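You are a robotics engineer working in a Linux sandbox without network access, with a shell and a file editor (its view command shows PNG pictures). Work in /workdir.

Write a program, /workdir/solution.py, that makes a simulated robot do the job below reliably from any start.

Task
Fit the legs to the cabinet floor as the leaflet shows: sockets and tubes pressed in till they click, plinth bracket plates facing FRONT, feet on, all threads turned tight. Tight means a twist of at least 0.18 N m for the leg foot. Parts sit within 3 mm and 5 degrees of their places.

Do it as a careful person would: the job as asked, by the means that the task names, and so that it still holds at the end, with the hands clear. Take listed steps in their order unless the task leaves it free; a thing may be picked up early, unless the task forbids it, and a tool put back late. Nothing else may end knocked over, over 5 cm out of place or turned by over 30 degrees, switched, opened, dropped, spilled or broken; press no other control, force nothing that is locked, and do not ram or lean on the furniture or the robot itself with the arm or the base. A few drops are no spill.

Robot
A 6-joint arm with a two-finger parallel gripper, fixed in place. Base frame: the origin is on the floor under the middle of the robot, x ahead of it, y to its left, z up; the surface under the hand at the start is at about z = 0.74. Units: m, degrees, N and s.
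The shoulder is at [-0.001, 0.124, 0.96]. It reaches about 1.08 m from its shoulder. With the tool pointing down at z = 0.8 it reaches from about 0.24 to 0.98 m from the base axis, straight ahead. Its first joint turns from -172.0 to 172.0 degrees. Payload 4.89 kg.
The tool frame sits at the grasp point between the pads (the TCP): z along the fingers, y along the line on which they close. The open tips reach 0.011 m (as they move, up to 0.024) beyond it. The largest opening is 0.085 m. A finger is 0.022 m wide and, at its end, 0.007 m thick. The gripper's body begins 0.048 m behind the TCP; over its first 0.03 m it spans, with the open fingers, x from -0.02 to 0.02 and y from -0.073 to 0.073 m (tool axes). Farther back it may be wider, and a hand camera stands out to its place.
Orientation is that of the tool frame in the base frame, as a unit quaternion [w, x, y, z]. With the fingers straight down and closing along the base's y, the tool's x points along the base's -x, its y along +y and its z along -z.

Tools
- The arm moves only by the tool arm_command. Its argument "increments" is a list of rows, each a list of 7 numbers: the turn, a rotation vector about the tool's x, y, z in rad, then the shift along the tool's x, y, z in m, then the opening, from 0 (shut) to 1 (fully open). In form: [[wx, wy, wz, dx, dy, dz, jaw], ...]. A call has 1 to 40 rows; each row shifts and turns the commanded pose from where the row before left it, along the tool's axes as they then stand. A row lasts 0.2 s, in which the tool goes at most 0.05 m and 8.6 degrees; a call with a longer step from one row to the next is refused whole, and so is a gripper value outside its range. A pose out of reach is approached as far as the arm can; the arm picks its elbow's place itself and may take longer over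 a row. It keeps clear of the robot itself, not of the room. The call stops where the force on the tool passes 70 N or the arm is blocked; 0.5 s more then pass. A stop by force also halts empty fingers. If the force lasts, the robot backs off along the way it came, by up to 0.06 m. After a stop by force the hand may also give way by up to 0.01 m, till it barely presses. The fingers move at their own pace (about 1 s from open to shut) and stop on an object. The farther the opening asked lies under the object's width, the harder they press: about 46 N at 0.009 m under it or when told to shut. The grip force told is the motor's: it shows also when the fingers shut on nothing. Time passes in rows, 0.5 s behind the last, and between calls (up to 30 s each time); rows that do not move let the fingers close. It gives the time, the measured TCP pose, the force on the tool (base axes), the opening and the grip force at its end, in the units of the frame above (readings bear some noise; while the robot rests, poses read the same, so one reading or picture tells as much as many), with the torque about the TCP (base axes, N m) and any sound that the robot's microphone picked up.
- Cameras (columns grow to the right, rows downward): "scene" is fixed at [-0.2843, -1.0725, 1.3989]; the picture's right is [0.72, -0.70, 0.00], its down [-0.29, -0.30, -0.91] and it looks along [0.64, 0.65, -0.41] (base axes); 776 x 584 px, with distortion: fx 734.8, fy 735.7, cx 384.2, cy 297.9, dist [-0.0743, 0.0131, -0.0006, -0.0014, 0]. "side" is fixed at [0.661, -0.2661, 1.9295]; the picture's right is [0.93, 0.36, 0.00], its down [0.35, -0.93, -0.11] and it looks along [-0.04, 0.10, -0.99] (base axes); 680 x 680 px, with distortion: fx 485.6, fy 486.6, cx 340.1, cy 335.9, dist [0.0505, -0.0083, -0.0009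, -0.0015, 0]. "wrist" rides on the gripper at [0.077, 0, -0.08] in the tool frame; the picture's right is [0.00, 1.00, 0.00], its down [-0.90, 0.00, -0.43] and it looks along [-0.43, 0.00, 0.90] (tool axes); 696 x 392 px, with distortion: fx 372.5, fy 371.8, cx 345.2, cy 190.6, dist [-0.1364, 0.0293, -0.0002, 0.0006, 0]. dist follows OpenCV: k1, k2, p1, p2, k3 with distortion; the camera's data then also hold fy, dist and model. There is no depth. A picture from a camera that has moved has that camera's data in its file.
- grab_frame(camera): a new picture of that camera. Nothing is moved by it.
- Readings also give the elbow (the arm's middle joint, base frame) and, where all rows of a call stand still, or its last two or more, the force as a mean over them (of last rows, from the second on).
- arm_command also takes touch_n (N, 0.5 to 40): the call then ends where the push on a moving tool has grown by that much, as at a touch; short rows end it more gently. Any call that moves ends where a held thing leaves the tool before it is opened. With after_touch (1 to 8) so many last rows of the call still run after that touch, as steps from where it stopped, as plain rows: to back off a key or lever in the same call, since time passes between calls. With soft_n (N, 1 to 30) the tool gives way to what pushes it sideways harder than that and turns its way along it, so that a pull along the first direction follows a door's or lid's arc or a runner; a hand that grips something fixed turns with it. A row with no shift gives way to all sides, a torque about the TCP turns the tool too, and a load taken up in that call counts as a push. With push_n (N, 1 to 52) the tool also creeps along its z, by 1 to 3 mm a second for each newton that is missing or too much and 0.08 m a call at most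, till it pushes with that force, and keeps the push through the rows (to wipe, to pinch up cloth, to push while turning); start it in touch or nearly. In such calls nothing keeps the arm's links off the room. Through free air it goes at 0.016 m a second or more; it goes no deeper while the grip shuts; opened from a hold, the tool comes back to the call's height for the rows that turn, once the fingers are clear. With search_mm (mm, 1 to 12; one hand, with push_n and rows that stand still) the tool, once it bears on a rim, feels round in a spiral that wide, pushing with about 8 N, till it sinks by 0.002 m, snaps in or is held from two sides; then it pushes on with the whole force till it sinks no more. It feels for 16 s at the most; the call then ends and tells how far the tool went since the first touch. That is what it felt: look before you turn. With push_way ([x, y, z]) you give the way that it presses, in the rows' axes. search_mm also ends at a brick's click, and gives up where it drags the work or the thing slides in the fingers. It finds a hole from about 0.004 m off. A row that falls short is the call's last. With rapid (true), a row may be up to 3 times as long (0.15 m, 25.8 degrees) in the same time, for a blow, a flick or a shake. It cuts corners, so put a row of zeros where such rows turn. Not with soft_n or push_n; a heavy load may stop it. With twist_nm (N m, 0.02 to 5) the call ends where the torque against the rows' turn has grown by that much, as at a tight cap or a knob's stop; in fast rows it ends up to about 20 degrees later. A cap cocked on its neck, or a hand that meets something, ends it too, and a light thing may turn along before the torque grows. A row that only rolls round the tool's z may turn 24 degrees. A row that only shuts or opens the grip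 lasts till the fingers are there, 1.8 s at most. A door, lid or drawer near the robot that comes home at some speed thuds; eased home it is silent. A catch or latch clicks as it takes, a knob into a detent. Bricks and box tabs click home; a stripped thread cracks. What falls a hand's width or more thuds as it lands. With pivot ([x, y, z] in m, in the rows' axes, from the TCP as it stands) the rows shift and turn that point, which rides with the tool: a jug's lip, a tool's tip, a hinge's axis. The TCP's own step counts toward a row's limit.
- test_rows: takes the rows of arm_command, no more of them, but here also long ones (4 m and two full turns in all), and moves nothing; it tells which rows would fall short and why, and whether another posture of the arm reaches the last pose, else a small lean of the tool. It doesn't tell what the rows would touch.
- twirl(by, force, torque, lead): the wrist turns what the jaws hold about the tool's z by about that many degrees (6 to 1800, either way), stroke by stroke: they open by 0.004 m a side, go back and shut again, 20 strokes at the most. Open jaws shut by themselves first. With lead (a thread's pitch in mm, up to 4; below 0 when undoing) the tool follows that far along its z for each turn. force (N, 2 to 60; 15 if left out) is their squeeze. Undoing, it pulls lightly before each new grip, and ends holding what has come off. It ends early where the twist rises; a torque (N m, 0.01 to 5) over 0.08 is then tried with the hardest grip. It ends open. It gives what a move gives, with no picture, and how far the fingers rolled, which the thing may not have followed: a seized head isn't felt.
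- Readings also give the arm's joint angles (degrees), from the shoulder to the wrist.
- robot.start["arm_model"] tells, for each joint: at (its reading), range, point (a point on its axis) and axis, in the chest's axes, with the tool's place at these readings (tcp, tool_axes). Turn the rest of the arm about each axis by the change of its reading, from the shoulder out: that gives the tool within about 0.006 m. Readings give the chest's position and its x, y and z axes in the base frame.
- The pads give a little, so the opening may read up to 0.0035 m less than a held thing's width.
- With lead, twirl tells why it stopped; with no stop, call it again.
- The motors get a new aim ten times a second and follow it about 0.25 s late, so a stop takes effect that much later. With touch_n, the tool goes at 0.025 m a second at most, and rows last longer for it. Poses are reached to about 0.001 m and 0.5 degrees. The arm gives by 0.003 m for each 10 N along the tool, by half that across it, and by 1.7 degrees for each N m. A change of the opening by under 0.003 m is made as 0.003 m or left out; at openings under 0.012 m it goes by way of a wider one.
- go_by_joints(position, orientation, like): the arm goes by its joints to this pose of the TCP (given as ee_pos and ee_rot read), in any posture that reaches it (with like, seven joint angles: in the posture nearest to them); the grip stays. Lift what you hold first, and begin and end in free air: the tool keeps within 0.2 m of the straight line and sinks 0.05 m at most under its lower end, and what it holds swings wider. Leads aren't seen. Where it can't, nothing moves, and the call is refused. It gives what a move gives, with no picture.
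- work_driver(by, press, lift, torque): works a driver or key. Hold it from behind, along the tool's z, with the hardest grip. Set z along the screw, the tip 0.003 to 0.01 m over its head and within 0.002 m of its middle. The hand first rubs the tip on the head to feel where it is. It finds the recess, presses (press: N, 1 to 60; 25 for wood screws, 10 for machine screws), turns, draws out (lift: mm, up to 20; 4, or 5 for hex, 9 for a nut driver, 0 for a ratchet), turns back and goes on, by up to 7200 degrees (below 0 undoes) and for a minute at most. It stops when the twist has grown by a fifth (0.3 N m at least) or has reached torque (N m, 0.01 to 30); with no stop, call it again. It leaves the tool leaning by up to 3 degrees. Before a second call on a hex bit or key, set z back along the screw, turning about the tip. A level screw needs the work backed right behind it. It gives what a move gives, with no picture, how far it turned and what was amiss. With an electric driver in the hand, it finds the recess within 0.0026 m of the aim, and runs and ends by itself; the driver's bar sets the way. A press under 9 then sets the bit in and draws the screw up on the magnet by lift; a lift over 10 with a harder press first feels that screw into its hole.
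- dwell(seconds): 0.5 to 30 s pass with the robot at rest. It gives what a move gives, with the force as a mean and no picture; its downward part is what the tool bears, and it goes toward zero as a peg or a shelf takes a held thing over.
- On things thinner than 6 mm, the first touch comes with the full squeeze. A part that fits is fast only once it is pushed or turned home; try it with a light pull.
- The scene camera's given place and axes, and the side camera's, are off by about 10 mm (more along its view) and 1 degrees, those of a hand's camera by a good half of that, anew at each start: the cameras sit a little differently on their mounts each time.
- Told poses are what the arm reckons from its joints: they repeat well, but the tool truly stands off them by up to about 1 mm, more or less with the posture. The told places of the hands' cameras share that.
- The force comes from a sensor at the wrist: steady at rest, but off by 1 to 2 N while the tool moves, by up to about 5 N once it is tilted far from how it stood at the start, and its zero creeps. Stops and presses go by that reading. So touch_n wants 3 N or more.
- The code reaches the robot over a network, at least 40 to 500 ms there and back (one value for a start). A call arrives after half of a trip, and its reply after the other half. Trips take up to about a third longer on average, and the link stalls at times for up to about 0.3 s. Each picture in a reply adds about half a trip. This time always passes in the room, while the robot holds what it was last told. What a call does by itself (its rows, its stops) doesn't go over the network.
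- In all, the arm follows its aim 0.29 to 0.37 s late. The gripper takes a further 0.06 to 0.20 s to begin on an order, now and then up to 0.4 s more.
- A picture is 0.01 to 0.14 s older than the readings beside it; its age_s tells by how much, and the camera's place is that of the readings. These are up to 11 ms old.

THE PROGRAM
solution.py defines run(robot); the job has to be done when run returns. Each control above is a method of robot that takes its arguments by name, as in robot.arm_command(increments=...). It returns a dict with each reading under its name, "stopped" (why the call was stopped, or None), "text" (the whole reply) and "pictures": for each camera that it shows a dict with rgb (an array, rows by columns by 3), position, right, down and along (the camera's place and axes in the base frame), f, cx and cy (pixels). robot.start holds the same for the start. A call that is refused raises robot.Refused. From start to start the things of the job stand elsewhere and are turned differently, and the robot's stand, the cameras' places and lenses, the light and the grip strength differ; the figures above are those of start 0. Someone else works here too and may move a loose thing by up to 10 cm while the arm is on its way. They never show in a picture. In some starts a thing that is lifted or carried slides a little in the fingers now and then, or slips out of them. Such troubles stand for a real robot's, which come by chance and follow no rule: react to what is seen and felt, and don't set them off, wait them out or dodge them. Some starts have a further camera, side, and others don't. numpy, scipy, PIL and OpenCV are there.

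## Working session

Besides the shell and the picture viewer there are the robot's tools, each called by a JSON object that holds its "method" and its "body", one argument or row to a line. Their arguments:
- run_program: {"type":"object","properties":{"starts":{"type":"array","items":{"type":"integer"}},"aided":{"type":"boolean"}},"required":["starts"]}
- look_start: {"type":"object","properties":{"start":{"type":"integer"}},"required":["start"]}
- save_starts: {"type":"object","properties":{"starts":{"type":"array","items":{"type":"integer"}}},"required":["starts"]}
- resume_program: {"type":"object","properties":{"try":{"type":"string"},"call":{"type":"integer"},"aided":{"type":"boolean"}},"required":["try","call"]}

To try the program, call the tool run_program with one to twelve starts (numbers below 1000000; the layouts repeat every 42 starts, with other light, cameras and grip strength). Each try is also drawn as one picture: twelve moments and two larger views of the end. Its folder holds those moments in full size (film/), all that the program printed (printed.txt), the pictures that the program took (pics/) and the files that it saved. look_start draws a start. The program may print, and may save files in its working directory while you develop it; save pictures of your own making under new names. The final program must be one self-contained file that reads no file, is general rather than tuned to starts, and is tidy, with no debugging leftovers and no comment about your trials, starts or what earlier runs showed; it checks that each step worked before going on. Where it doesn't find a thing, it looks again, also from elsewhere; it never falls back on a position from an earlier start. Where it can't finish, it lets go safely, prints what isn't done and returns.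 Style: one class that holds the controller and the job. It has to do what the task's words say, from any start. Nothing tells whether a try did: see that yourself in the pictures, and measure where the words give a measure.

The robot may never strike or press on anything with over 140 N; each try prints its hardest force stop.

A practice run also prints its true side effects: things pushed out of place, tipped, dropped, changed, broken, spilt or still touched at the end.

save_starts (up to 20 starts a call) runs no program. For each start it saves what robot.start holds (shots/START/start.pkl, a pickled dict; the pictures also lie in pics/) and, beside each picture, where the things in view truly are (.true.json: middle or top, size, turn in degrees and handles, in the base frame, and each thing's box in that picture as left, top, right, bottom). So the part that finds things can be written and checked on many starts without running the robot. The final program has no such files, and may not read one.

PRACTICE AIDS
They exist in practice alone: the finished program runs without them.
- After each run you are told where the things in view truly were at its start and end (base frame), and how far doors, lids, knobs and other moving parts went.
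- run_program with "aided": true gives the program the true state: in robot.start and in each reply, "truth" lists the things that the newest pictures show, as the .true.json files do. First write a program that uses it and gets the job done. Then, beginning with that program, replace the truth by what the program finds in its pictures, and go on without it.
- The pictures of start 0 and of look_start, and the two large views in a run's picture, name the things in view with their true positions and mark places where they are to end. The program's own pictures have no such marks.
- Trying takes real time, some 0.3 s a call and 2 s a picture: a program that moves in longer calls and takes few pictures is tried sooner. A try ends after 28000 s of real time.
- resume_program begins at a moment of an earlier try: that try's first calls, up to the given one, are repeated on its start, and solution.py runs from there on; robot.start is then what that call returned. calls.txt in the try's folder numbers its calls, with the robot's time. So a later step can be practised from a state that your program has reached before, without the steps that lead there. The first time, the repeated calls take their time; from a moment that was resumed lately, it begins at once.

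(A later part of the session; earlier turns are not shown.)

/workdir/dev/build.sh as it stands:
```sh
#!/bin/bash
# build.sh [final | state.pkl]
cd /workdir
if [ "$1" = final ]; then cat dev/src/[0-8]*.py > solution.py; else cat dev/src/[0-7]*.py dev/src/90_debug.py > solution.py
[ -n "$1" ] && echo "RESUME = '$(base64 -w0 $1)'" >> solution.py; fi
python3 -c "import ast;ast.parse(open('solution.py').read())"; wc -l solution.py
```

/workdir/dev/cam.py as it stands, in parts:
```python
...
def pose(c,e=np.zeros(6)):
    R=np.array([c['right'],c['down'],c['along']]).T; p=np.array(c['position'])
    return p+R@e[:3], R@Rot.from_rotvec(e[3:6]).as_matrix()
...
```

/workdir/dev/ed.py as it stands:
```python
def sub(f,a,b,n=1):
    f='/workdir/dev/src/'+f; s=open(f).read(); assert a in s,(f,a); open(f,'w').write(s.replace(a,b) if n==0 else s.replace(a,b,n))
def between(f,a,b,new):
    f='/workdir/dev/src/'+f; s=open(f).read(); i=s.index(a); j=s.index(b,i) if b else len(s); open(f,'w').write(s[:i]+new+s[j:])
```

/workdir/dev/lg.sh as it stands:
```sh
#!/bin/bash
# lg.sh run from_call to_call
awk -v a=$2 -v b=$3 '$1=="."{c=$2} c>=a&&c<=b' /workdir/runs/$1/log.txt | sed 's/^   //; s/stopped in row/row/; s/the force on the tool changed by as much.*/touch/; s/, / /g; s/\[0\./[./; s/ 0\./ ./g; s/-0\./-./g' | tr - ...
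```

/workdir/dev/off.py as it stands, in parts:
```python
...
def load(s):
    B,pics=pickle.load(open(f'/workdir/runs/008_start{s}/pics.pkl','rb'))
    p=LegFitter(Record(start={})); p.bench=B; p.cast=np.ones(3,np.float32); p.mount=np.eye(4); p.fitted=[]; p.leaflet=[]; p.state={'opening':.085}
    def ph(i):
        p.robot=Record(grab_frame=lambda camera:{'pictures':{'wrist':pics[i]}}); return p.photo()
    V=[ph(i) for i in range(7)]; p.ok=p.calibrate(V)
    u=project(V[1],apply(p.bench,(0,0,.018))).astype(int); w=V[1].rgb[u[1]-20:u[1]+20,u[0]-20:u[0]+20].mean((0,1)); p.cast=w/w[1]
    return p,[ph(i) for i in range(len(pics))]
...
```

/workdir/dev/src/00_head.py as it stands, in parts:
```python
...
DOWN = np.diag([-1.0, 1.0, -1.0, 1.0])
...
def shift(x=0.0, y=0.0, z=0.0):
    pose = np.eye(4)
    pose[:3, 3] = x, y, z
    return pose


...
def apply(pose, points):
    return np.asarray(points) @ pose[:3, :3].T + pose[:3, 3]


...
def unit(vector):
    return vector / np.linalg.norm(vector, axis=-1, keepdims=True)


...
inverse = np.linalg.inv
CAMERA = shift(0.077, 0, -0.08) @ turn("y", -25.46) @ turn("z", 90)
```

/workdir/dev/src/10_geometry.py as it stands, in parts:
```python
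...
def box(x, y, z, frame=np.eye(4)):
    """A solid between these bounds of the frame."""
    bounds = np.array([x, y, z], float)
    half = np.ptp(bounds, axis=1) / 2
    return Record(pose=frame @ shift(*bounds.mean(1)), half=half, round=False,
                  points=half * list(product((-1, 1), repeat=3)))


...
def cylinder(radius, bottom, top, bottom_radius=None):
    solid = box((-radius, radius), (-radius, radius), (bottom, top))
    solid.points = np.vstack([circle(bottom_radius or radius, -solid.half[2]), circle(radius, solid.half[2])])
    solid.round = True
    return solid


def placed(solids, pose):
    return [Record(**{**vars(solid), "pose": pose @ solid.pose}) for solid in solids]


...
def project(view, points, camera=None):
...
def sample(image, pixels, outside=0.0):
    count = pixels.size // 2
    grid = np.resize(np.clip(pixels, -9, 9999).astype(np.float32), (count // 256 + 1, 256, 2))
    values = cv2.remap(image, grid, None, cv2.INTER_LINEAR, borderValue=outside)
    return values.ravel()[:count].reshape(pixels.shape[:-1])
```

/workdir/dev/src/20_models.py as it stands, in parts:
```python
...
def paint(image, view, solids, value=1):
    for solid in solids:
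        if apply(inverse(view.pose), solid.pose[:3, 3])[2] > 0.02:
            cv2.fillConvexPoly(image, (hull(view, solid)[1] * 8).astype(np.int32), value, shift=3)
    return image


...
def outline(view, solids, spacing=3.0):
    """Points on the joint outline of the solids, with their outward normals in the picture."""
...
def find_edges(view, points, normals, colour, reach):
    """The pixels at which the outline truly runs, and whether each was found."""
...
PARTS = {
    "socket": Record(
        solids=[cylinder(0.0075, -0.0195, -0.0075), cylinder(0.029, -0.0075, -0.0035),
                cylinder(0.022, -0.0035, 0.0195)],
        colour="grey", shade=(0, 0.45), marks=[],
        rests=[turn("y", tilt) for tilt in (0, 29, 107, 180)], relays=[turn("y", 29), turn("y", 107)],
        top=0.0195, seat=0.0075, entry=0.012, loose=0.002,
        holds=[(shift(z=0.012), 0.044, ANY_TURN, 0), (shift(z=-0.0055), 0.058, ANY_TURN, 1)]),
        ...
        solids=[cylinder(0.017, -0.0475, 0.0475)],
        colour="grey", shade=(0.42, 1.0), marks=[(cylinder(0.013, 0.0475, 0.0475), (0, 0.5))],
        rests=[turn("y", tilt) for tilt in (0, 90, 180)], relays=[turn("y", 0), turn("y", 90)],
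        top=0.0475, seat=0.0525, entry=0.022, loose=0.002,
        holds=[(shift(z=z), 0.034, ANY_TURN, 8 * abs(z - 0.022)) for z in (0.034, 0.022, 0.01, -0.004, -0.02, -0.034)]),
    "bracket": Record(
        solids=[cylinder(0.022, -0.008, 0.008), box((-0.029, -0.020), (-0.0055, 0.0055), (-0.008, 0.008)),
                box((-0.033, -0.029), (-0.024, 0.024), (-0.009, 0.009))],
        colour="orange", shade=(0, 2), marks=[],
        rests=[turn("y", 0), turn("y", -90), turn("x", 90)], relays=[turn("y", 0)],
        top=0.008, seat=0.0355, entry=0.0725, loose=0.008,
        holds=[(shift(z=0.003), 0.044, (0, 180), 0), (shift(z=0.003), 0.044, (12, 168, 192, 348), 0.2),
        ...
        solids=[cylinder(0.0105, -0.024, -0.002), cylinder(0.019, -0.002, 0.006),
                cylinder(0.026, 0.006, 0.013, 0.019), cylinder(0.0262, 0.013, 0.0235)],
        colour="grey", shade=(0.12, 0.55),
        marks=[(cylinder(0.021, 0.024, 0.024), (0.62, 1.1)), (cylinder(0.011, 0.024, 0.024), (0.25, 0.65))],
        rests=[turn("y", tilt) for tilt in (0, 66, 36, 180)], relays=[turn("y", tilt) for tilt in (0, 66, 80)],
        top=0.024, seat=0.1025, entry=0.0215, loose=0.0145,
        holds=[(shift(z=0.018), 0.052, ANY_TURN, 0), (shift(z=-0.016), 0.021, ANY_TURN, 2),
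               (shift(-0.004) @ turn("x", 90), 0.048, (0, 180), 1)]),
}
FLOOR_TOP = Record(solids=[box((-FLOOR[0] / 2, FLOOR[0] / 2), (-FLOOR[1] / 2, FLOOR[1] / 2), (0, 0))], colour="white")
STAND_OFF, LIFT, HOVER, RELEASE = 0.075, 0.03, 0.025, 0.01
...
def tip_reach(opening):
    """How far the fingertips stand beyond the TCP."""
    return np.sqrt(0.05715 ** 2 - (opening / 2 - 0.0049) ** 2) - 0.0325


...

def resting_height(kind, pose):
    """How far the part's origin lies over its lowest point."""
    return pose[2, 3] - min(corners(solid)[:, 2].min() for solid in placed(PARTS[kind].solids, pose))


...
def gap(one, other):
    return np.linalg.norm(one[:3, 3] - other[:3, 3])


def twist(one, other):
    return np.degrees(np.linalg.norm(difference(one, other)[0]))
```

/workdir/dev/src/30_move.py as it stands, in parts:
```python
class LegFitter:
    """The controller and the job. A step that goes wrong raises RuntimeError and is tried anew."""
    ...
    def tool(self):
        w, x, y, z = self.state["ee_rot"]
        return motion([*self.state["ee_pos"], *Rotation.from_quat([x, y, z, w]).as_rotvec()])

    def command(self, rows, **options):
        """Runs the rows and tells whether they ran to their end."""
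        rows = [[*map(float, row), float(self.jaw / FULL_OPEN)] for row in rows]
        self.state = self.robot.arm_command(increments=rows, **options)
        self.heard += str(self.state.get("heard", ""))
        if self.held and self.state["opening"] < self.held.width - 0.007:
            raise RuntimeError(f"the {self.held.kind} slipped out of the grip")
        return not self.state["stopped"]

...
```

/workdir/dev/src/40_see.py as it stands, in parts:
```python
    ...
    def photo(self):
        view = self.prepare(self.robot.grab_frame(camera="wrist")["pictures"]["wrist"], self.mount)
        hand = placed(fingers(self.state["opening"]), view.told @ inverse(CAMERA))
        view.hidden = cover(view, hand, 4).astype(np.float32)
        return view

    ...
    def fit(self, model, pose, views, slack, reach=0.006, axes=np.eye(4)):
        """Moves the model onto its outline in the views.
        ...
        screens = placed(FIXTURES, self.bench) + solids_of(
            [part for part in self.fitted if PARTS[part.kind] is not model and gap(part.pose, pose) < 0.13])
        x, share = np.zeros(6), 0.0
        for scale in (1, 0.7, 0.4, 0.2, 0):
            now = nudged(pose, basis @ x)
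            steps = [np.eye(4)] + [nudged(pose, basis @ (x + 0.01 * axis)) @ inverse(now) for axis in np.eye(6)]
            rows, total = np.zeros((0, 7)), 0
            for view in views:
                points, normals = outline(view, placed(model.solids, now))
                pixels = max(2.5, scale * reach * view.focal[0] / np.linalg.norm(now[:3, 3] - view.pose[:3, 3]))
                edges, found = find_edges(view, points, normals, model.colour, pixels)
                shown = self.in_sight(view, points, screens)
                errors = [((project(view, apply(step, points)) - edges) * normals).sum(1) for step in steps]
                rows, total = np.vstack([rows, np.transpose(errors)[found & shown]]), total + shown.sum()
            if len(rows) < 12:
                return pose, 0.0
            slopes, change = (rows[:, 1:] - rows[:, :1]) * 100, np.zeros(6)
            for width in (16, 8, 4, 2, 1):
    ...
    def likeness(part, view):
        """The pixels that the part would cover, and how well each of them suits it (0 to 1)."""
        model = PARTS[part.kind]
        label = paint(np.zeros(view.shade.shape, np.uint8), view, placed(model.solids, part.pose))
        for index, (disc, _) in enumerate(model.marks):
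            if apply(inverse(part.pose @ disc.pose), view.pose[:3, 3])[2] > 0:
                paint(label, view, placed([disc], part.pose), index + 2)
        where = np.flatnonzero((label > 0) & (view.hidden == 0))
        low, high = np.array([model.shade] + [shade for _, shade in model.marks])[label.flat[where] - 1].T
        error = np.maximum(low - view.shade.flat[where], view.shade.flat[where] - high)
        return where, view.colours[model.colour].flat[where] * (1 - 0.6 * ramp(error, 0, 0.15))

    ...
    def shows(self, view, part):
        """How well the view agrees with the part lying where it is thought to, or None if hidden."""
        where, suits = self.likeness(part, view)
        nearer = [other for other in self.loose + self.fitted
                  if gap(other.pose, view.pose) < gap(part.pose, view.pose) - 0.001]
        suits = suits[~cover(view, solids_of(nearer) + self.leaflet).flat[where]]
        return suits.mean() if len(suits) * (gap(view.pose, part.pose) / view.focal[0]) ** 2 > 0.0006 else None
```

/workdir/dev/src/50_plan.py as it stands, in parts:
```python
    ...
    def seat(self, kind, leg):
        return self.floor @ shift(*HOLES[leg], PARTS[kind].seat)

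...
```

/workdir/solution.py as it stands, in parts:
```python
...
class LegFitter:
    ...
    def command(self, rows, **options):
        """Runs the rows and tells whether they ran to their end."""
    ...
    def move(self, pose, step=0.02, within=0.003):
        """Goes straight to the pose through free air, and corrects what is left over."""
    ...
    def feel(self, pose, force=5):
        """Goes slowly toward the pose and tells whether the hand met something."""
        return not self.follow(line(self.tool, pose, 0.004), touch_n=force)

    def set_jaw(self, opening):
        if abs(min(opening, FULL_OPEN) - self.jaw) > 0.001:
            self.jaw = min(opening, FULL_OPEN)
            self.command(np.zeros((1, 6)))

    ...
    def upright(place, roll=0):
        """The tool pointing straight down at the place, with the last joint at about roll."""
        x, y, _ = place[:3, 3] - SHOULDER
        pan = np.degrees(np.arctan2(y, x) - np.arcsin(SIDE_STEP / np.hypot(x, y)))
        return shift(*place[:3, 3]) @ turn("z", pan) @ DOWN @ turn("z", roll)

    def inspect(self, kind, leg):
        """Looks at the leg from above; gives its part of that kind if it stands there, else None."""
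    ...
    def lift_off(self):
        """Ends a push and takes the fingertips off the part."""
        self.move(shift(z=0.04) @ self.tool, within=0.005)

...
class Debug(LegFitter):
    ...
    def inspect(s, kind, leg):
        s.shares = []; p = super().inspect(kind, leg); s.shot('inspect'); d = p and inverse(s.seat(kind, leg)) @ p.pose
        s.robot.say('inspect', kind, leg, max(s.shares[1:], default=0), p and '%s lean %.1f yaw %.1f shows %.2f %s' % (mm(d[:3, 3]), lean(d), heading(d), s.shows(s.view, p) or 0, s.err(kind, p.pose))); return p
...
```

```bash
cd /workdir; ls runs/009_start1/pics | head -8; ls runs/009_start1/pics | wc -l; ls runs/009_start1/ | grep "held\|inspect\|confirm" | tr '\n' ' ' | sed 's/.jpg//g; s/d0//g' | cut -c1-900; echo; ls runs/009_start2 | grep "confirm\|pkl" | sed -n '8,11p;45,60p' | tr '\n' ' '; du -sh runs; df -h . | tail -1
```

```text
000_scene.json
000_scene.png
000_side.json
000_side.png
000_wrist.json
000_wrist.png
001_scene.json
001_scene.png
518
034_confirm 039_held 047_inspect 059_confirm 064_held 070_inspect 080_confirm 085_held 094_held 104_inspect 114_confirm 120_held 129_inspect 138_confirm 143_held 150_inspect 162_confirm 167_held 173_inspect 183_confirm 188_held 198_inspect 208_confirm 215_held 225_inspect 235_confirm 240_held 242_held 258_confirm 263_held 274_inspect 277_confirm 284_inspect 304_confirm 309_held 318_inspect 330_inspect 342_inspect 345_confirm 350_held 358_inspect 411_confirm 416_held 424_inspect 479_confirm 485_held 493_inspect 548_confirm 553_held 555_held 557_held 559_held 561_held 567_inspect 588_confirm 593_held 595_held 597_held 599_held 601_held 607_inspect 628_confirm 633_held 635_held 642_inspect 720_inspect 796_inspect 871_inspect 

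d0206_confirm.jpg d0227_confirm.jpg d0237_confirm.jpg d0247_confirm.jpg s0000_step.pkl s0031_step.pkl s0054_step.pkl s0077_step.pkl s0103_step.pkl s0126_step.pkl s0151_step.pkl s0174_step.pkl s0203_step.pkl s0224_step.pkl s0688_step.pkl 559M	runs
/dev/vda        252G  2.1G   80G   3% /
```

```bash
cd /workdir; ls runs/009_start1/pics | grep "^\(039\|350\|358\)"; python3 - <<'E'
exec(open('dev/ed.py').read())
sub('40_see.py','''                points, normals = outline(view, placed(model.solids, now))
''','''                shapes = [model.solids] + [[disc] for disc, _ in facing(model, now, view) if scale < 0.5]
                points, normals = map(np.vstack, zip(*(outline(view, placed(shape, now)) for shape in shapes)))
''')
between('40_see.py','        for index, (disc, _) in enumerate(model.marks)','        where = np.flat','''        for index, (disc, _) in enumerate(facing(model, part.pose, view)):
            paint(label, view, placed([disc], part.pose), index + 2)
''')
sub('20_models.py','colour="white")','\n                   colour="white", marks=[], top=0)')
sub('20_models.py','def resting_height','''def facing(model, pose, view):
    """The marks on the part's top, if the view shows that side."""
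    return model.marks if unit(apply(inverse(pose), view.pose[:3, 3]) - [0, 0, model.top])[2] > 0.2 else []


def resting_height''')
E
cat >> dev/off.py <<'E'
import json,glob
def at(run,call,opening=None):
    R='/workdir/runs/'+run; f=[x for x in sorted(glob.glob(R+'/s*.pkl')) if int(x.split('/')[-1][1:5])<=call][-1]
    p=LegFitter(Record(start={})); vars(p).update(pickle.load(open(f,'rb')))
    import re
    L=[l for l in open(R+'/log.txt') if l.startswith('   .') and int(l.split()[1])<=call][-1]
    p.state={'opening':float(re.search(r' o (\S+)',L).group(1))}
    def ph(call):
        pic=json.load(open(R+'/pics/%03d_wrist.json'%call)); pic['rgb']=cv2.imread(R+'/pics/%03d_wrist.png'%call)[:,:,::-1]
        p.robot=Record(grab_frame=lambda camera:{'pictures':{'wrist':pic}}); v=p.photo()
        T=v.told@inverse(CAMERA); x,y,z,w=Rotation.from_matrix(T[:3,:3]).as_quat(); p.state.update(ee_pos=T[:3,3],ee_rot=[w,x,y,z]); return v
    p.ph=ph
    return p
E
cat > tmp/t5.py <<'E'
exec(open('dev/off.py').read())
from scipy.optimize import least_squares
def foot(d): return Record(solids=[cylinder(.0105,-.024,-.002),cylinder(.019,-.002,.006),cylinder(d[0],.006,d[1],.019),cylinder(d[0],d[1],d[2])],marks=[(cylinder(d[3],.024,.024),0),(cylinder(d[4],.024,.024),0)],top=.024,colour='grey')
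def bracket(d): return Record(solids=[cylinder(d[0],d[1],d[2]),box((-.029,-.02),(-.0055,.0055),(d[1],d[2])),box((d[3],d[4]),(-d[5],d[5]),(-.009,d[6]))],marks=[(cylinder(d[7],d[2],d[2]),0)],top=.008,colour='orange')
def tube(d): return Record(solids=[cylinder(d[0],-.0475,.0475)],marks=[(cylinder(d[1],.0475,.0475),0)],top=.0475,colour='grey')
def socket(d): return Record(solids=[cylinder(d[0],-.0075,d[1]),cylinder(d[2],d[1],.0195)],marks=[(cylinder(d[3],.0195,.0195),0)],top=.0195,colour='grey')
run='009_start1'
for kind,mk,d0,held,conf,insp in (('foot',foot,[.0265,.013,.0235,.021,.011],[350,416,485],[345,411,479,548],[(358,0,.015),(424,1,.0147),(493,2,.0148)]),
   ('bracket',bracket,[.022,-.008,.008,-.033,-.029,.024,.009,.018],[240,242,263,309],[235,304],[]),
   ('tube',tube,[.017,.0125],[143,167],[138,162],[(150,0,.001),(173,1,.001)]),('socket',socket,[.029,-.0035,.022,.0175],[39,64,85],[34,59],[(47,0,.0045),(70,1,.0053)])):
    obs=[]; M=mk(d0); h=PARTS[kind].holds[1 if kind=='tube' else 0]
    for c in held:
        p=at(run,c); v=p.ph(c); T=p.tool@inverse(h[0]@DOWN@shift(z=(.008 if kind=='bracket' else .012)-tip_reach(h[1]))); obs.append([p,v,T,(.003,.003,.001,.5,.5,3)])
    for c in conf:
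        p=at(run,c); v=p.ph(c); q=at(run,32); T=min((x.pose for x in q.loose if x.kind==kind),key=lambda T:gap(T,p.tool@shift(z=.09))); obs.append([p,v,T,(.003,.003,.0003,.5,.5,5)])
    for c,leg,z in insp:
        p=at(run,c); v=p.ph(c); obs.append([p,v,p.seat(kind,leg)@shift(z=z),(.003,.003,.0003,.5,.5,1)])
    d=np.array(d0)
    for it in range(12):
        M=mk(d); A=[];b=[]; sh=[]
        for o in obs:
            p,v,T,sl=o; P,s=p.fit(M,T,[v],sl,.004); sh.append(round(float(s),2))
            def rows(M):
                return [np.vstack(x) for x in zip(*(outline(v,placed(s,P),1.) for s in [M.solids]+[[m] for m,_ in facing(M,P,v)]))]
            pts,n=rows(M); e,f=find_edges(v,pts,n,M.colour,2.5); f&=sample(v.hidden,project(v,pts),1.)==0
            u=project(v,pts)[f]; n=n[f]; r=((u-e[f])*n).sum(1); J=[]
            from scipy.spatial import cKDTree
            for k in range(len(d)):
                u2=project(v,rows(mk(d+.0005*np.eye(len(d))[k]))[0]); J.append(((u2[cKDTree(u2).query(u)[1]]-u)*n).sum(1)/.5)
            w=1/np.sqrt(1+r**2); A.append(np.transpose(J)*w[:,None]); b.append(r*w)
        A=np.vstack(A); b=np.concatenate(b); d-=np.linalg.solve(A.T@A+30*np.eye(len(d)),A.T@b)*1e-3
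    print(kind,(d*1e3).round(2),sh)
    for p,v,T,sl in obs:
        P0,_=p.fit(mk(d),T,[v],sl,.004); P,s=p.fit(mk(d),P0,[v],(.006,.006,.004,8,8,1)); print('   ',((P-P0)[:3,3]*1e3).round(1),round(twist(P,P0),1),end='')
    print()
E
python3 tmp/t5.py; python3 - <<'E'
exec(open('dev/off.py').read())
p=at('009_start2',227); v=p.ph(227); print([(x.kind,apply(inverse(v.pose),x.pose[:3,3]).round(2),p.shows(v,x)) for x in p.loose])
E
```

```text
Traceback (most recent call last):
  File "/workdir/tmp/t5.py", line 13, in <module>
    p=at(run,c); v=p.ph(c); T=p.tool@inverse(h[0]@DOWN@shift(z=(.008 if kind=='bracket' else .012)-tip_reach(h[1]))); obs.append([p,v,T,(.003,.003,.001,.5,.5,3)])
                   ~~~~^^^
  File "<string>", line 56, in ph
FileNotFoundError: [Errno 2] No such file or directory: '/workdir/runs/009_start1/pics/350_wrist.json'
Traceback (most recent call last):
  File "<stdin>", line 2, in <module>
  File "<string>", line 56, in ph
FileNotFoundError: [Errno 2] No such file or directory: '/workdir/runs/009_start2/pics/227_wrist.json'
```

```bash
cd /workdir; ls runs/009_start1/pics | sed -n '7,14p' | tr '\n' ' '; head -4 runs/009_start1/calls.txt | cut -c1-120; python3 - <<'E'
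s=open('dev/off.py').read()
s=s.replace("        pic=json.load(","        call=sum('grab_frame' in l for l in open(R+'/calls.txt').read().split('\\n')[:call])\n        pic=json.load(")
open('dev/off.py','w').write(s)
E
python3 tmp/t5.py; python3 - <<'E'
exec(open('dev/off.py').read())
p=at('009_start2',227); v=p.ph(227); print([(x.kind,apply(inverse(v.pose),x.pose[:3,3]).round(2),p.shows(v,x)) for x in p.loose])
E
```

```text
001_scene.json 001_scene.png 004_wrist.json 004_wrist.png 007_wrist.json 007_wrist.png 010_wrist.json 010_wrist.png 1 0.2 s grab_frame
2 8.8 s arm_command
3 9.2 s grab_frame
4 17.1 s arm_commandTraceback (most recent call last):
  File "/workdir/tmp/t5.py", line 13, in <module>
    p=at(run,c); v=p.ph(c); T=p.tool@inverse(h[0]@DOWN@shift(z=(.008 if kind=='bracket' else .012)-tip_reach(h[1]))); obs.append([p,v,T,(.003,.003,.001,.5,.5,3)])
                   ~~~~^^^
  File "<string>", line 57, in ph
FileNotFoundError: [Errno 2] No such file or directory: '/workdir/runs/009_start1/pics/072_wrist.json'
Traceback (most recent call last):
  File "<stdin>", line 2, in <module>
  File "<string>", line 57, in ph
FileNotFoundError: [Errno 2] No such file or directory: '/workdir/runs/009_start2/pics/042_wrist.json'
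```

```bash
cd /workdir; ls runs/009_start1/pics | tail -2; grep -c grab_frame runs/009_start1/calls.txt; sed -i "s/call=sum('grab/call=-2+3*sum('grab/" dev/off.py
python3 tmp/t5.py; python3 - <<'E'
exec(open('dev/off.py').read())
p=at('009_start2',227); v=p.ph(227); print([(x.kind,apply(inverse(v.pose),x.pose[:3,3]).round(2),p.shows(v,x)) for x in p.loose])
E
```

```text
999_wrist.json
999_wrist.png
256Traceback (most recent call last):
  File "/workdir/tmp/t5.py", line 13, in <module>
    p=at(run,c); v=p.ph(c); T=p.tool@inverse(h[0]@DOWN@shift(z=(.008 if kind=='bracket' else .012)-tip_reach(h[1]))); obs.append([p,v,T,(.003,.003,.001,.5,.5,3)])
                   ~~~~^^^
  File "<string>", line 57, in ph
FileNotFoundError: [Errno 2] No such file or directory: '/workdir/runs/009_start1/pics/214_wrist.json'
Traceback (most recent call last):
  File "<stdin>", line 2, in <module>
  File "<string>", line 57, in ph
FileNotFoundError: [Errno 2] No such file or directory: '/workdir/runs/009_start2/pics/124_wrist.json'
```

```bash
cd /workdir; python3 - <<'E'
s=open('dev/off.py').read()
s=s.replace("call=-2+3*sum('grab","call=sum('grab").replace("        pic=json.load(","        call=sorted({int(x.split('/')[-1].split('_')[0]) for x in glob.glob(R+'/pics/*.png')})[call]\n        pic=json.load(")
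open('dev/off.py','w').write(s)
E
python3 tmp/t5.py; python3 - <<'E'
exec(open('dev/off.py').read())
p=at('009_start2',227); v=p.ph(227); print([(x.kind,apply(inverse(v.pose),x.pose[:3,3]).round(2),p.shows(v,x)) for x in p.loose])
E
```

```text
foot [27.13 12.22 22.5  22.13 11.86] [0.95, 0.95, 0.93, 0.96, 0.88, 0.97, 0.98, 0.94, 0.9, 0.95]
    [ 0.1  0.  -0. ] 0.3    [ 0.1 -0.1 -0.1] 0.3    [ 0.1 -0.  -0. ] 0.3    [-0.1  0.1  0.3] 0.2    [ 0.2  0.2 -0.5] 2.0    [-0.1  0.1  0.2] 0.1    [ 0.5  0.  -0.7] 1.0    [-0.5  0.1  0.6] 0.5    [-0.4  0.3  0.6] 0.5    [-0.2  0.2  0.4] 0.5
bracket [ 21.93  -8.55   9.06 -33.38 -30.02  23.72   8.41  17.6 ] [0.98, 0.96, 0.97, 0.96, 0.97, 0.99]
    [-0. -0.  0.] 0.0    [-0.  0.  0.] 0.0    [ 0. -0. -0.] 0.1    [-0.  0.  0.] 0.3    [-0.1  0.2  0.3] 0.3    [ 0.  -0.2  0.4] 0.3
tube [16.97 13.32] [0.86, 0.88, 0.86, 0.85, 0.91, 0.93]
    [ 0.3 -0.1  2. ] 1.5    [-0.1  0.   0.2] 0.1    [ 1.8 -0.5 -0.9] 1.7    [ 0.7 -0.1 -0.9] 0.3    [-1.4  0.1  0.8] 1.2    [-0.8  0.5  0.5] 0.8
socket [28.81 -3.12 22.14 18.33] [0.82, 0.74, 0.78, 0.89, 0.89, 0.89, 0.88]
    [-0.  -0.   0.1] 0.3    [ 0. -0.  0.] 0.2    [ 0.1  0.  -0. ] 0.2    [ 0.1  0.  -0.2] 0.5    [ 0.1  0.  -0.3] 0.4    [-3.6  1.5  6. ] 10.9    [-0.2  0.1  0.3] 0.5
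[('bracket', array([-0.02, -0.08,  0.16]), np.float64(0.4588450523587499)), ('bracket', array([-0.  , -0.01,  0.19]), np.float64(0.9578057564437297)), ('foot', array([ 0.07, -0.15,  0.11]), None), ('foot', array([0.27, 0.25, 0.3 ]), None), ('foot', array([0.26, 0.01, 0.18]), None)]
```

```bash
cd /workdir; python3 - <<'E'
exec(open('dev/ed.py').read())
sub('20_models.py','cylinder(0.026, 0.006, 0.013, 0.019), cylinder(0.0262, 0.013, 0.0235)]','cylinder(0.0265, 0.006, 0.0122, 0.019), cylinder(0.027, 0.0122, 0.0226)]')
sub('20_models.py','(cylinder(0.021, 0.024, 0.024), (0.62, 1.1)), (cylinder(0.011, 0.024, 0.024), (0.25, 0.65))','(cylinder(0.022, 0.024, 0.024), (0.5, 1.1)), (cylinder(0.012, 0.024, 0.024), (0.2, 0.65))')
sub('20_models.py','(shift(z=0.018), 0.052,','(shift(z=0.018), 0.054,')
sub('20_models.py','''cylinder(0.022, -0.008, 0.008), box((-0.029, -0.020), (-0.0055, 0.0055), (-0.008, 0.008)),
                box((-0.033, -0.029), (-0.024, 0.024), (-0.009, 0.009))]''','''cylinder(0.022, -0.009, 0.009), box((-0.030, -0.020), (-0.0055, 0.0055), (-0.008, 0.008)),
                box((-0.033, -0.030), (-0.024, 0.024), (-0.0085, 0.0085))]''')
sub('20_models.py','top=0.008, seat=0.0355, entry=0.0725, loose=0.008','top=0.009, seat=0.036, entry=0.073, loose=0.011')
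sub('20_models.py','entry=0.012, loose=0.002','entry=0.012, loose=0.005')
sub('20_models.py','entry=0.022, loose=0.002','entry=0.022, loose=0.001')
sub('20_models.py','cylinder(0.013, 0.0475','cylinder(0.0133, 0.0475')
E
dev/build.sh runs/009_start1/s0135_step.pkl; cat >> solution.py <<'E'
def go(s):
    def show(t): l=s.state; print(t,l['ee_pos'],l['wrist_force'],l['moment'],l['opening'],l['finger_force'],l.get('heard',''),(l['stopped'] or '')[:40])
    s.inspect('tube',0)
    top=s.seat('tube',0)@shift(z=.0485)
    for o in (.085,.06,.045,.038):
        s.move(s.upright(top@shift(z=-.02))); s.set_jaw(o); s.feel(s.upright(top@shift(z=-.062)),4); show('touch %.4f'%(top[2,3]-s.tool[2,3]))
    s.set_jaw(.06); s.feel(s.upright(top@shift(z=-.062)),4)
    for f in (20,28,36,44,52,52):
        side=np.array(s.state['wrist_force'])*[1,1,0]@s.tool[:3,:3]*.00015
        s.command([[0,0,0,*side]]+[[0]*6]*3,push_n=f); show(f)
    s.lift_off(); show('off')
Debug.run=go
E
```

```text
1373 solution.py
```

{"method": "resume_program", "body": {
  "try": "009_start1",
  "call": 149,
  "aided": true
}}

```text
start 1: the program crashed; ended at 432 s after 5 calls; force stops 4, the hardest at 86 N; side effects: lg tube0 is still touched; picture: runs/010_start1/film.png
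truly, at the start (base frame, m): plinth bracket middle [0.75, -0.365, 0.749], turned 10.0 degrees; plinth bracket middle [0.746, -0.466, 0.749], turned -155.0 degrees; leg socket middle [0.56, 0.265, 0.773], turned -90.0 degrees; leg tube middle [0.715, 0.21, 0.787], turned -101.0 degrees; leg foot middle [0.692, -0.565, 0.764], turned 173.0 degrees; leg socket middle [0.65, 0.265, 0.773], turned -90.0 degrees; leg tube middle [0.687, 0.335, 0.757], turned 1.0 degrees; leg foot middle [0.867, -0.373, 0.764], turned 17.0 degrees; leg socket middle [0.56, 0.175, 0.773], turned -90.0 degrees; leg tube middle [0.839, 0.184, 0.757], turned -178.0 degrees; leg foot middle [0.478, -0.341, 0.759], turned 93.0 degrees; leg socket middle [0.65, 0.175, 0.773], turned -90.0 degrees; leg tube middle [0.825, 0.254, 0.787], turned -110.0 degrees; leg foot middle [0.556, -0.525, 0.764], turned 69.0 degrees
truly, at the end (base frame, m): plinth bracket middle [0.75, -0.365, 0.749], turned 10.0 degrees; plinth bracket middle [0.746, -0.466, 0.749], turned -155.0 degrees; leg socket middle [0.751, 0.037, 0.766], turned -92.0 degrees; leg tube middle [0.751, 0.037, 0.811], turned -101.0 degrees; leg foot middle [0.692, -0.565, 0.764], turned 173.0 degrees; leg socket middle [0.588, -0.237, 0.765], turned -92.0 degrees; leg tube middle [0.687, 0.335, 0.757], turned 1.0 degrees; leg foot middle [0.867, -0.373, 0.764], turned 17.0 degrees; leg socket middle [0.758, -0.233, 0.765], turned -87.0 degrees; leg tube middle [0.839, 0.184, 0.757], turned -178.0 degrees; leg foot middle [0.478, -0.341, 0.759], turned 93.0 degrees; leg socket middle [0.581, 0.033, 0.765], turned -101.0 degrees; leg tube middle [0.825, 0.254, 0.787], turned -110.0 degrees; leg foot middle [0.556, -0.525, 0.764],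 turned 69.0 degrees; cabinet floor middle [0.664, -0.1, 0.749], turned -89.0 degrees; leaflet middle [0.933, -0.094, 0.873], turned -91.0 degrees
Traceback (most recent call last):
  File "solution.py", line 1372, in run
    d.run(); print('real %d s, clock %d, calls %d' % (time.time() - t, d.state['clock'], d.robot.calls))
    ~~~~~^^
  File "solution.py", line 1379, in go
    s.move(s.upright(top@shift(z=-.02))); s.set_jaw(o); s.feel(s.upright(top@shift(z=-.062)),4); show('touch %.4f'%(top[2,3]-s.tool[2,3]))
    ~~~~~~^^^^^^^^^^^^^^^^^^^^^^^^^^^^^^
  File "solution.py", line 476, in move
    raise RuntimeError("the arm did not reach its aim")
RuntimeError: the arm did not reach its aim
```

```bash
cd /workdir; dev/lg.sh 010_start1 0 9 160; tail -13 solution.py > tmp/exp.py; head -1 tmp/exp.py | cut -c1-40; python3 - <<'E'
exec(open('dev/ed.py').read())
sub('30_move.py','''        return not self.state["stopped"]''','''        if any(word in (self.state["stopped"] or "") for word in ("limit", "blocked")):
            raise RuntimeError("the hand ran into something")
        return not self.state["stopped"]''')
s=open('solution.py').read(); s=s[s.index('def go(s):'):].replace("    s.inspect('tube',0)","    s.set_jaw(.085); s.inspect('tube',0)"); open('tmp/exp.py','w').write(s)
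E
dev/build.sh runs/009_start1/s0135_step.pkl; cat tmp/exp.py >> solution.py
```

```text
. 1 t425 2  [.7503 .0353 .9193] F [0.5 -.9 1.0] M [0.14 .08 -.01] o .03 .0   
floor [-.3 .1] 1.40 .98 ERR [-.4 -1.4 .0] tilt 0/0 yaw .2
inspect tube 0 .87 [-.2 -.2 1.2] lean .6 yaw 1.4 shows .84 ERR [-.4 -1.8 -.3] tilt 1/0
. 3 t428 6  [.7516 .0357 .8816] F [-1.2 -1.1 5.7] M [-.02 .09 .0] o .028 1.0 snap row 6: the force on the tool passed its limit at 86 N (the  
. 4 t430 4  [.753 .0367 .8805] F [0.4 -.3 2.4] M [0.05 .05 -.02] o .0365 .0  row 4: the force on the tool passed its limit at 81 N (the  
. 5 t432 4  [.7539 .0356 .8808] F [0.1 -.7 1.8] M [0.1 .01 .0] o .034 .0  row 4: the force on the tool passed its limit at 83 N (the  
RESUME = 'gASVNhUAAAAAAAB9lCiMA2phd5RHP5
1375 solution.py
```

{"method": "resume_program", "body": {
  "try": "009_start1",
  "call": 149,
  "aided": true
}}

```text
start 1: the program ran to its end; ended at 470 s after 24 calls; force stops 0; side effects: none; picture: runs/011_start1/film.png
truly, at the start (base frame, m): plinth bracket middle [0.75, -0.365, 0.749], turned 10.0 degrees; plinth bracket middle [0.746, -0.466, 0.749], turned -155.0 degrees; leg socket middle [0.56, 0.265, 0.773], turned -90.0 degrees; leg tube middle [0.715, 0.21, 0.787], turned -101.0 degrees; leg foot middle [0.692, -0.565, 0.764], turned 173.0 degrees; leg socket middle [0.65, 0.265, 0.773], turned -90.0 degrees; leg tube middle [0.687, 0.335, 0.757], turned 1.0 degrees; leg foot middle [0.867, -0.373, 0.764], turned 17.0 degrees; leg socket middle [0.56, 0.175, 0.773], turned -90.0 degrees; leg tube middle [0.839, 0.184, 0.757], turned -178.0 degrees; leg foot middle [0.478, -0.341, 0.759], turned 93.0 degrees; leg socket middle [0.65, 0.175, 0.773], turned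 -90.0 degrees; leg tube middle [0.825, 0.254, 0.787], turned -110.0 degrees; leg foot middle [0.556, -0.525, 0.764], turned 69.0 degrees
truly, at the end (base frame, m): plinth bracket middle [0.75, -0.365, 0.749], turned 10.0 degrees; plinth bracket middle [0.746, -0.466, 0.749], turned -155.0 degrees; leg socket middle [0.751, 0.037, 0.766], turned -91.0 degrees; leg tube middle [0.751, 0.037, 0.811], turned -100.0 degrees; leg foot middle [0.692, -0.565, 0.764], turned 173.0 degrees; leg socket middle [0.588, -0.237, 0.765], turned -92.0 degrees; leg tube middle [0.687, 0.335, 0.757], turned 1.0 degrees; leg foot middle [0.867, -0.373, 0.764], turned 17.0 degrees; leg socket middle [0.758, -0.233, 0.765], turned -87.0 degrees; leg tube middle [0.839, 0.184, 0.757], turned -178.0 degrees; leg foot middle [0.478, -0.341, 0.759], turned 93.0 degrees; leg socket middle [0.581, 0.033, 0.765], turned -101.0 degrees; leg tube middle [0.825, 0.254, 0.787], turned -110.0 degrees; leg foot middle [0.556, -0.525, 0.764], turned 69.0 degrees; cabinet floor middle [0.664, -0.1, 0.749], turned -89.0 degrees; leaflet middle [0.933, -0.094, 0.873], turned -91.0 degrees
touch 0.0480 [0.751, 0.0354, 0.811] [0.1, -0.5, 2.1] [0.05, 0.01, 0.0] 0.0853 0.0  stopped in row 10: the force on the tool
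touch 0.0480 [0.7504, 0.0356, 0.811] [0.0, -0.3, 2.5] [0.04, 0.02, -0.01] 0.0605 0.1  stopped in row 10: the force on the tool
touch 0.0456 [0.7515, 0.0353, 0.8134] [0.4, -0.7, 0.6] [0.14, 0.06, 0.0] 0.0465 1.9  stopped in row 9: the force on the tool 
touch 0.0455 [0.7505, 0.0356, 0.8135] [0.3, 0.2, 2.5] [0.09, 0.11, 0.0] 0.0455 38.9  stopped in row 9: the force on the tool 
20 [0.7514, 0.0354, 0.811] [-2.2, 0.7, 19.5] [0.01, 0.09, -0.01] 0.0605 0.1  
28 [0.7516, 0.0355, 0.8109] [-2.9, 0.8, 27.8] [0.0, 0.12, 0.0] 0.0605 0.0  
36 [0.7514, 0.0357, 0.8096] [-4.6, 0.4, 34.1] [0.0, 0.12, 0.0] 0.0605 0.1 snap 
44 [0.7517, 0.0358, 0.8095] [-5.8, 0.3, 44.1] [-0.01, 0.18, 0.01] 0.0605 0.0  
52 [0.7514, 0.0358, 0.8094] [-4.6, 1.2, 52.2] [-0.03, 0.25, 0.01] 0.0605 0.0  
52 [0.7514, 0.0358, 0.8094] [-4.4, 1.1, 52.1] [0.0, 0.28, 0.01] 0.0605 0.0  
off [0.7517, 0.036, 0.8494] [-0.1, -0.4, 0.6] [0.05, -0.02, -0.02] 0.0605 0.0  
real 41 s, clock 469, calls 24
```

```bash
cd /workdir && wc -l dev/src/* && cat dev/build.sh
```

```text
   99 dev/src/00_head.py
  145 dev/src/10_geometry.py
  187 dev/src/20_models.py
  112 dev/src/30_move.py
  273 dev/src/40_see.py
  112 dev/src/45_look.py
   96 dev/src/50_plan.py
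  104 dev/src/60_handle.py
  158 dev/src/70_job.py
    4 dev/src/80_run.py
   88 dev/src/90_debug.py
 1378 total
#!/bin/bash
# build.sh [final | state.pkl]
cd /workdir
if [ "$1" = final ]; then cat dev/src/[0-8]*.py > solution.py; else cat dev/src/[0-7]*.py dev/src/90_debug.py > solution.py
[ -n "$1" ] && echo "RESUME = '$(base64 -w0 $1)'" >> solution.py; fi
python3 -c "import ast;ast.parse(open('solution.py').read())"; wc -l solution.py
```

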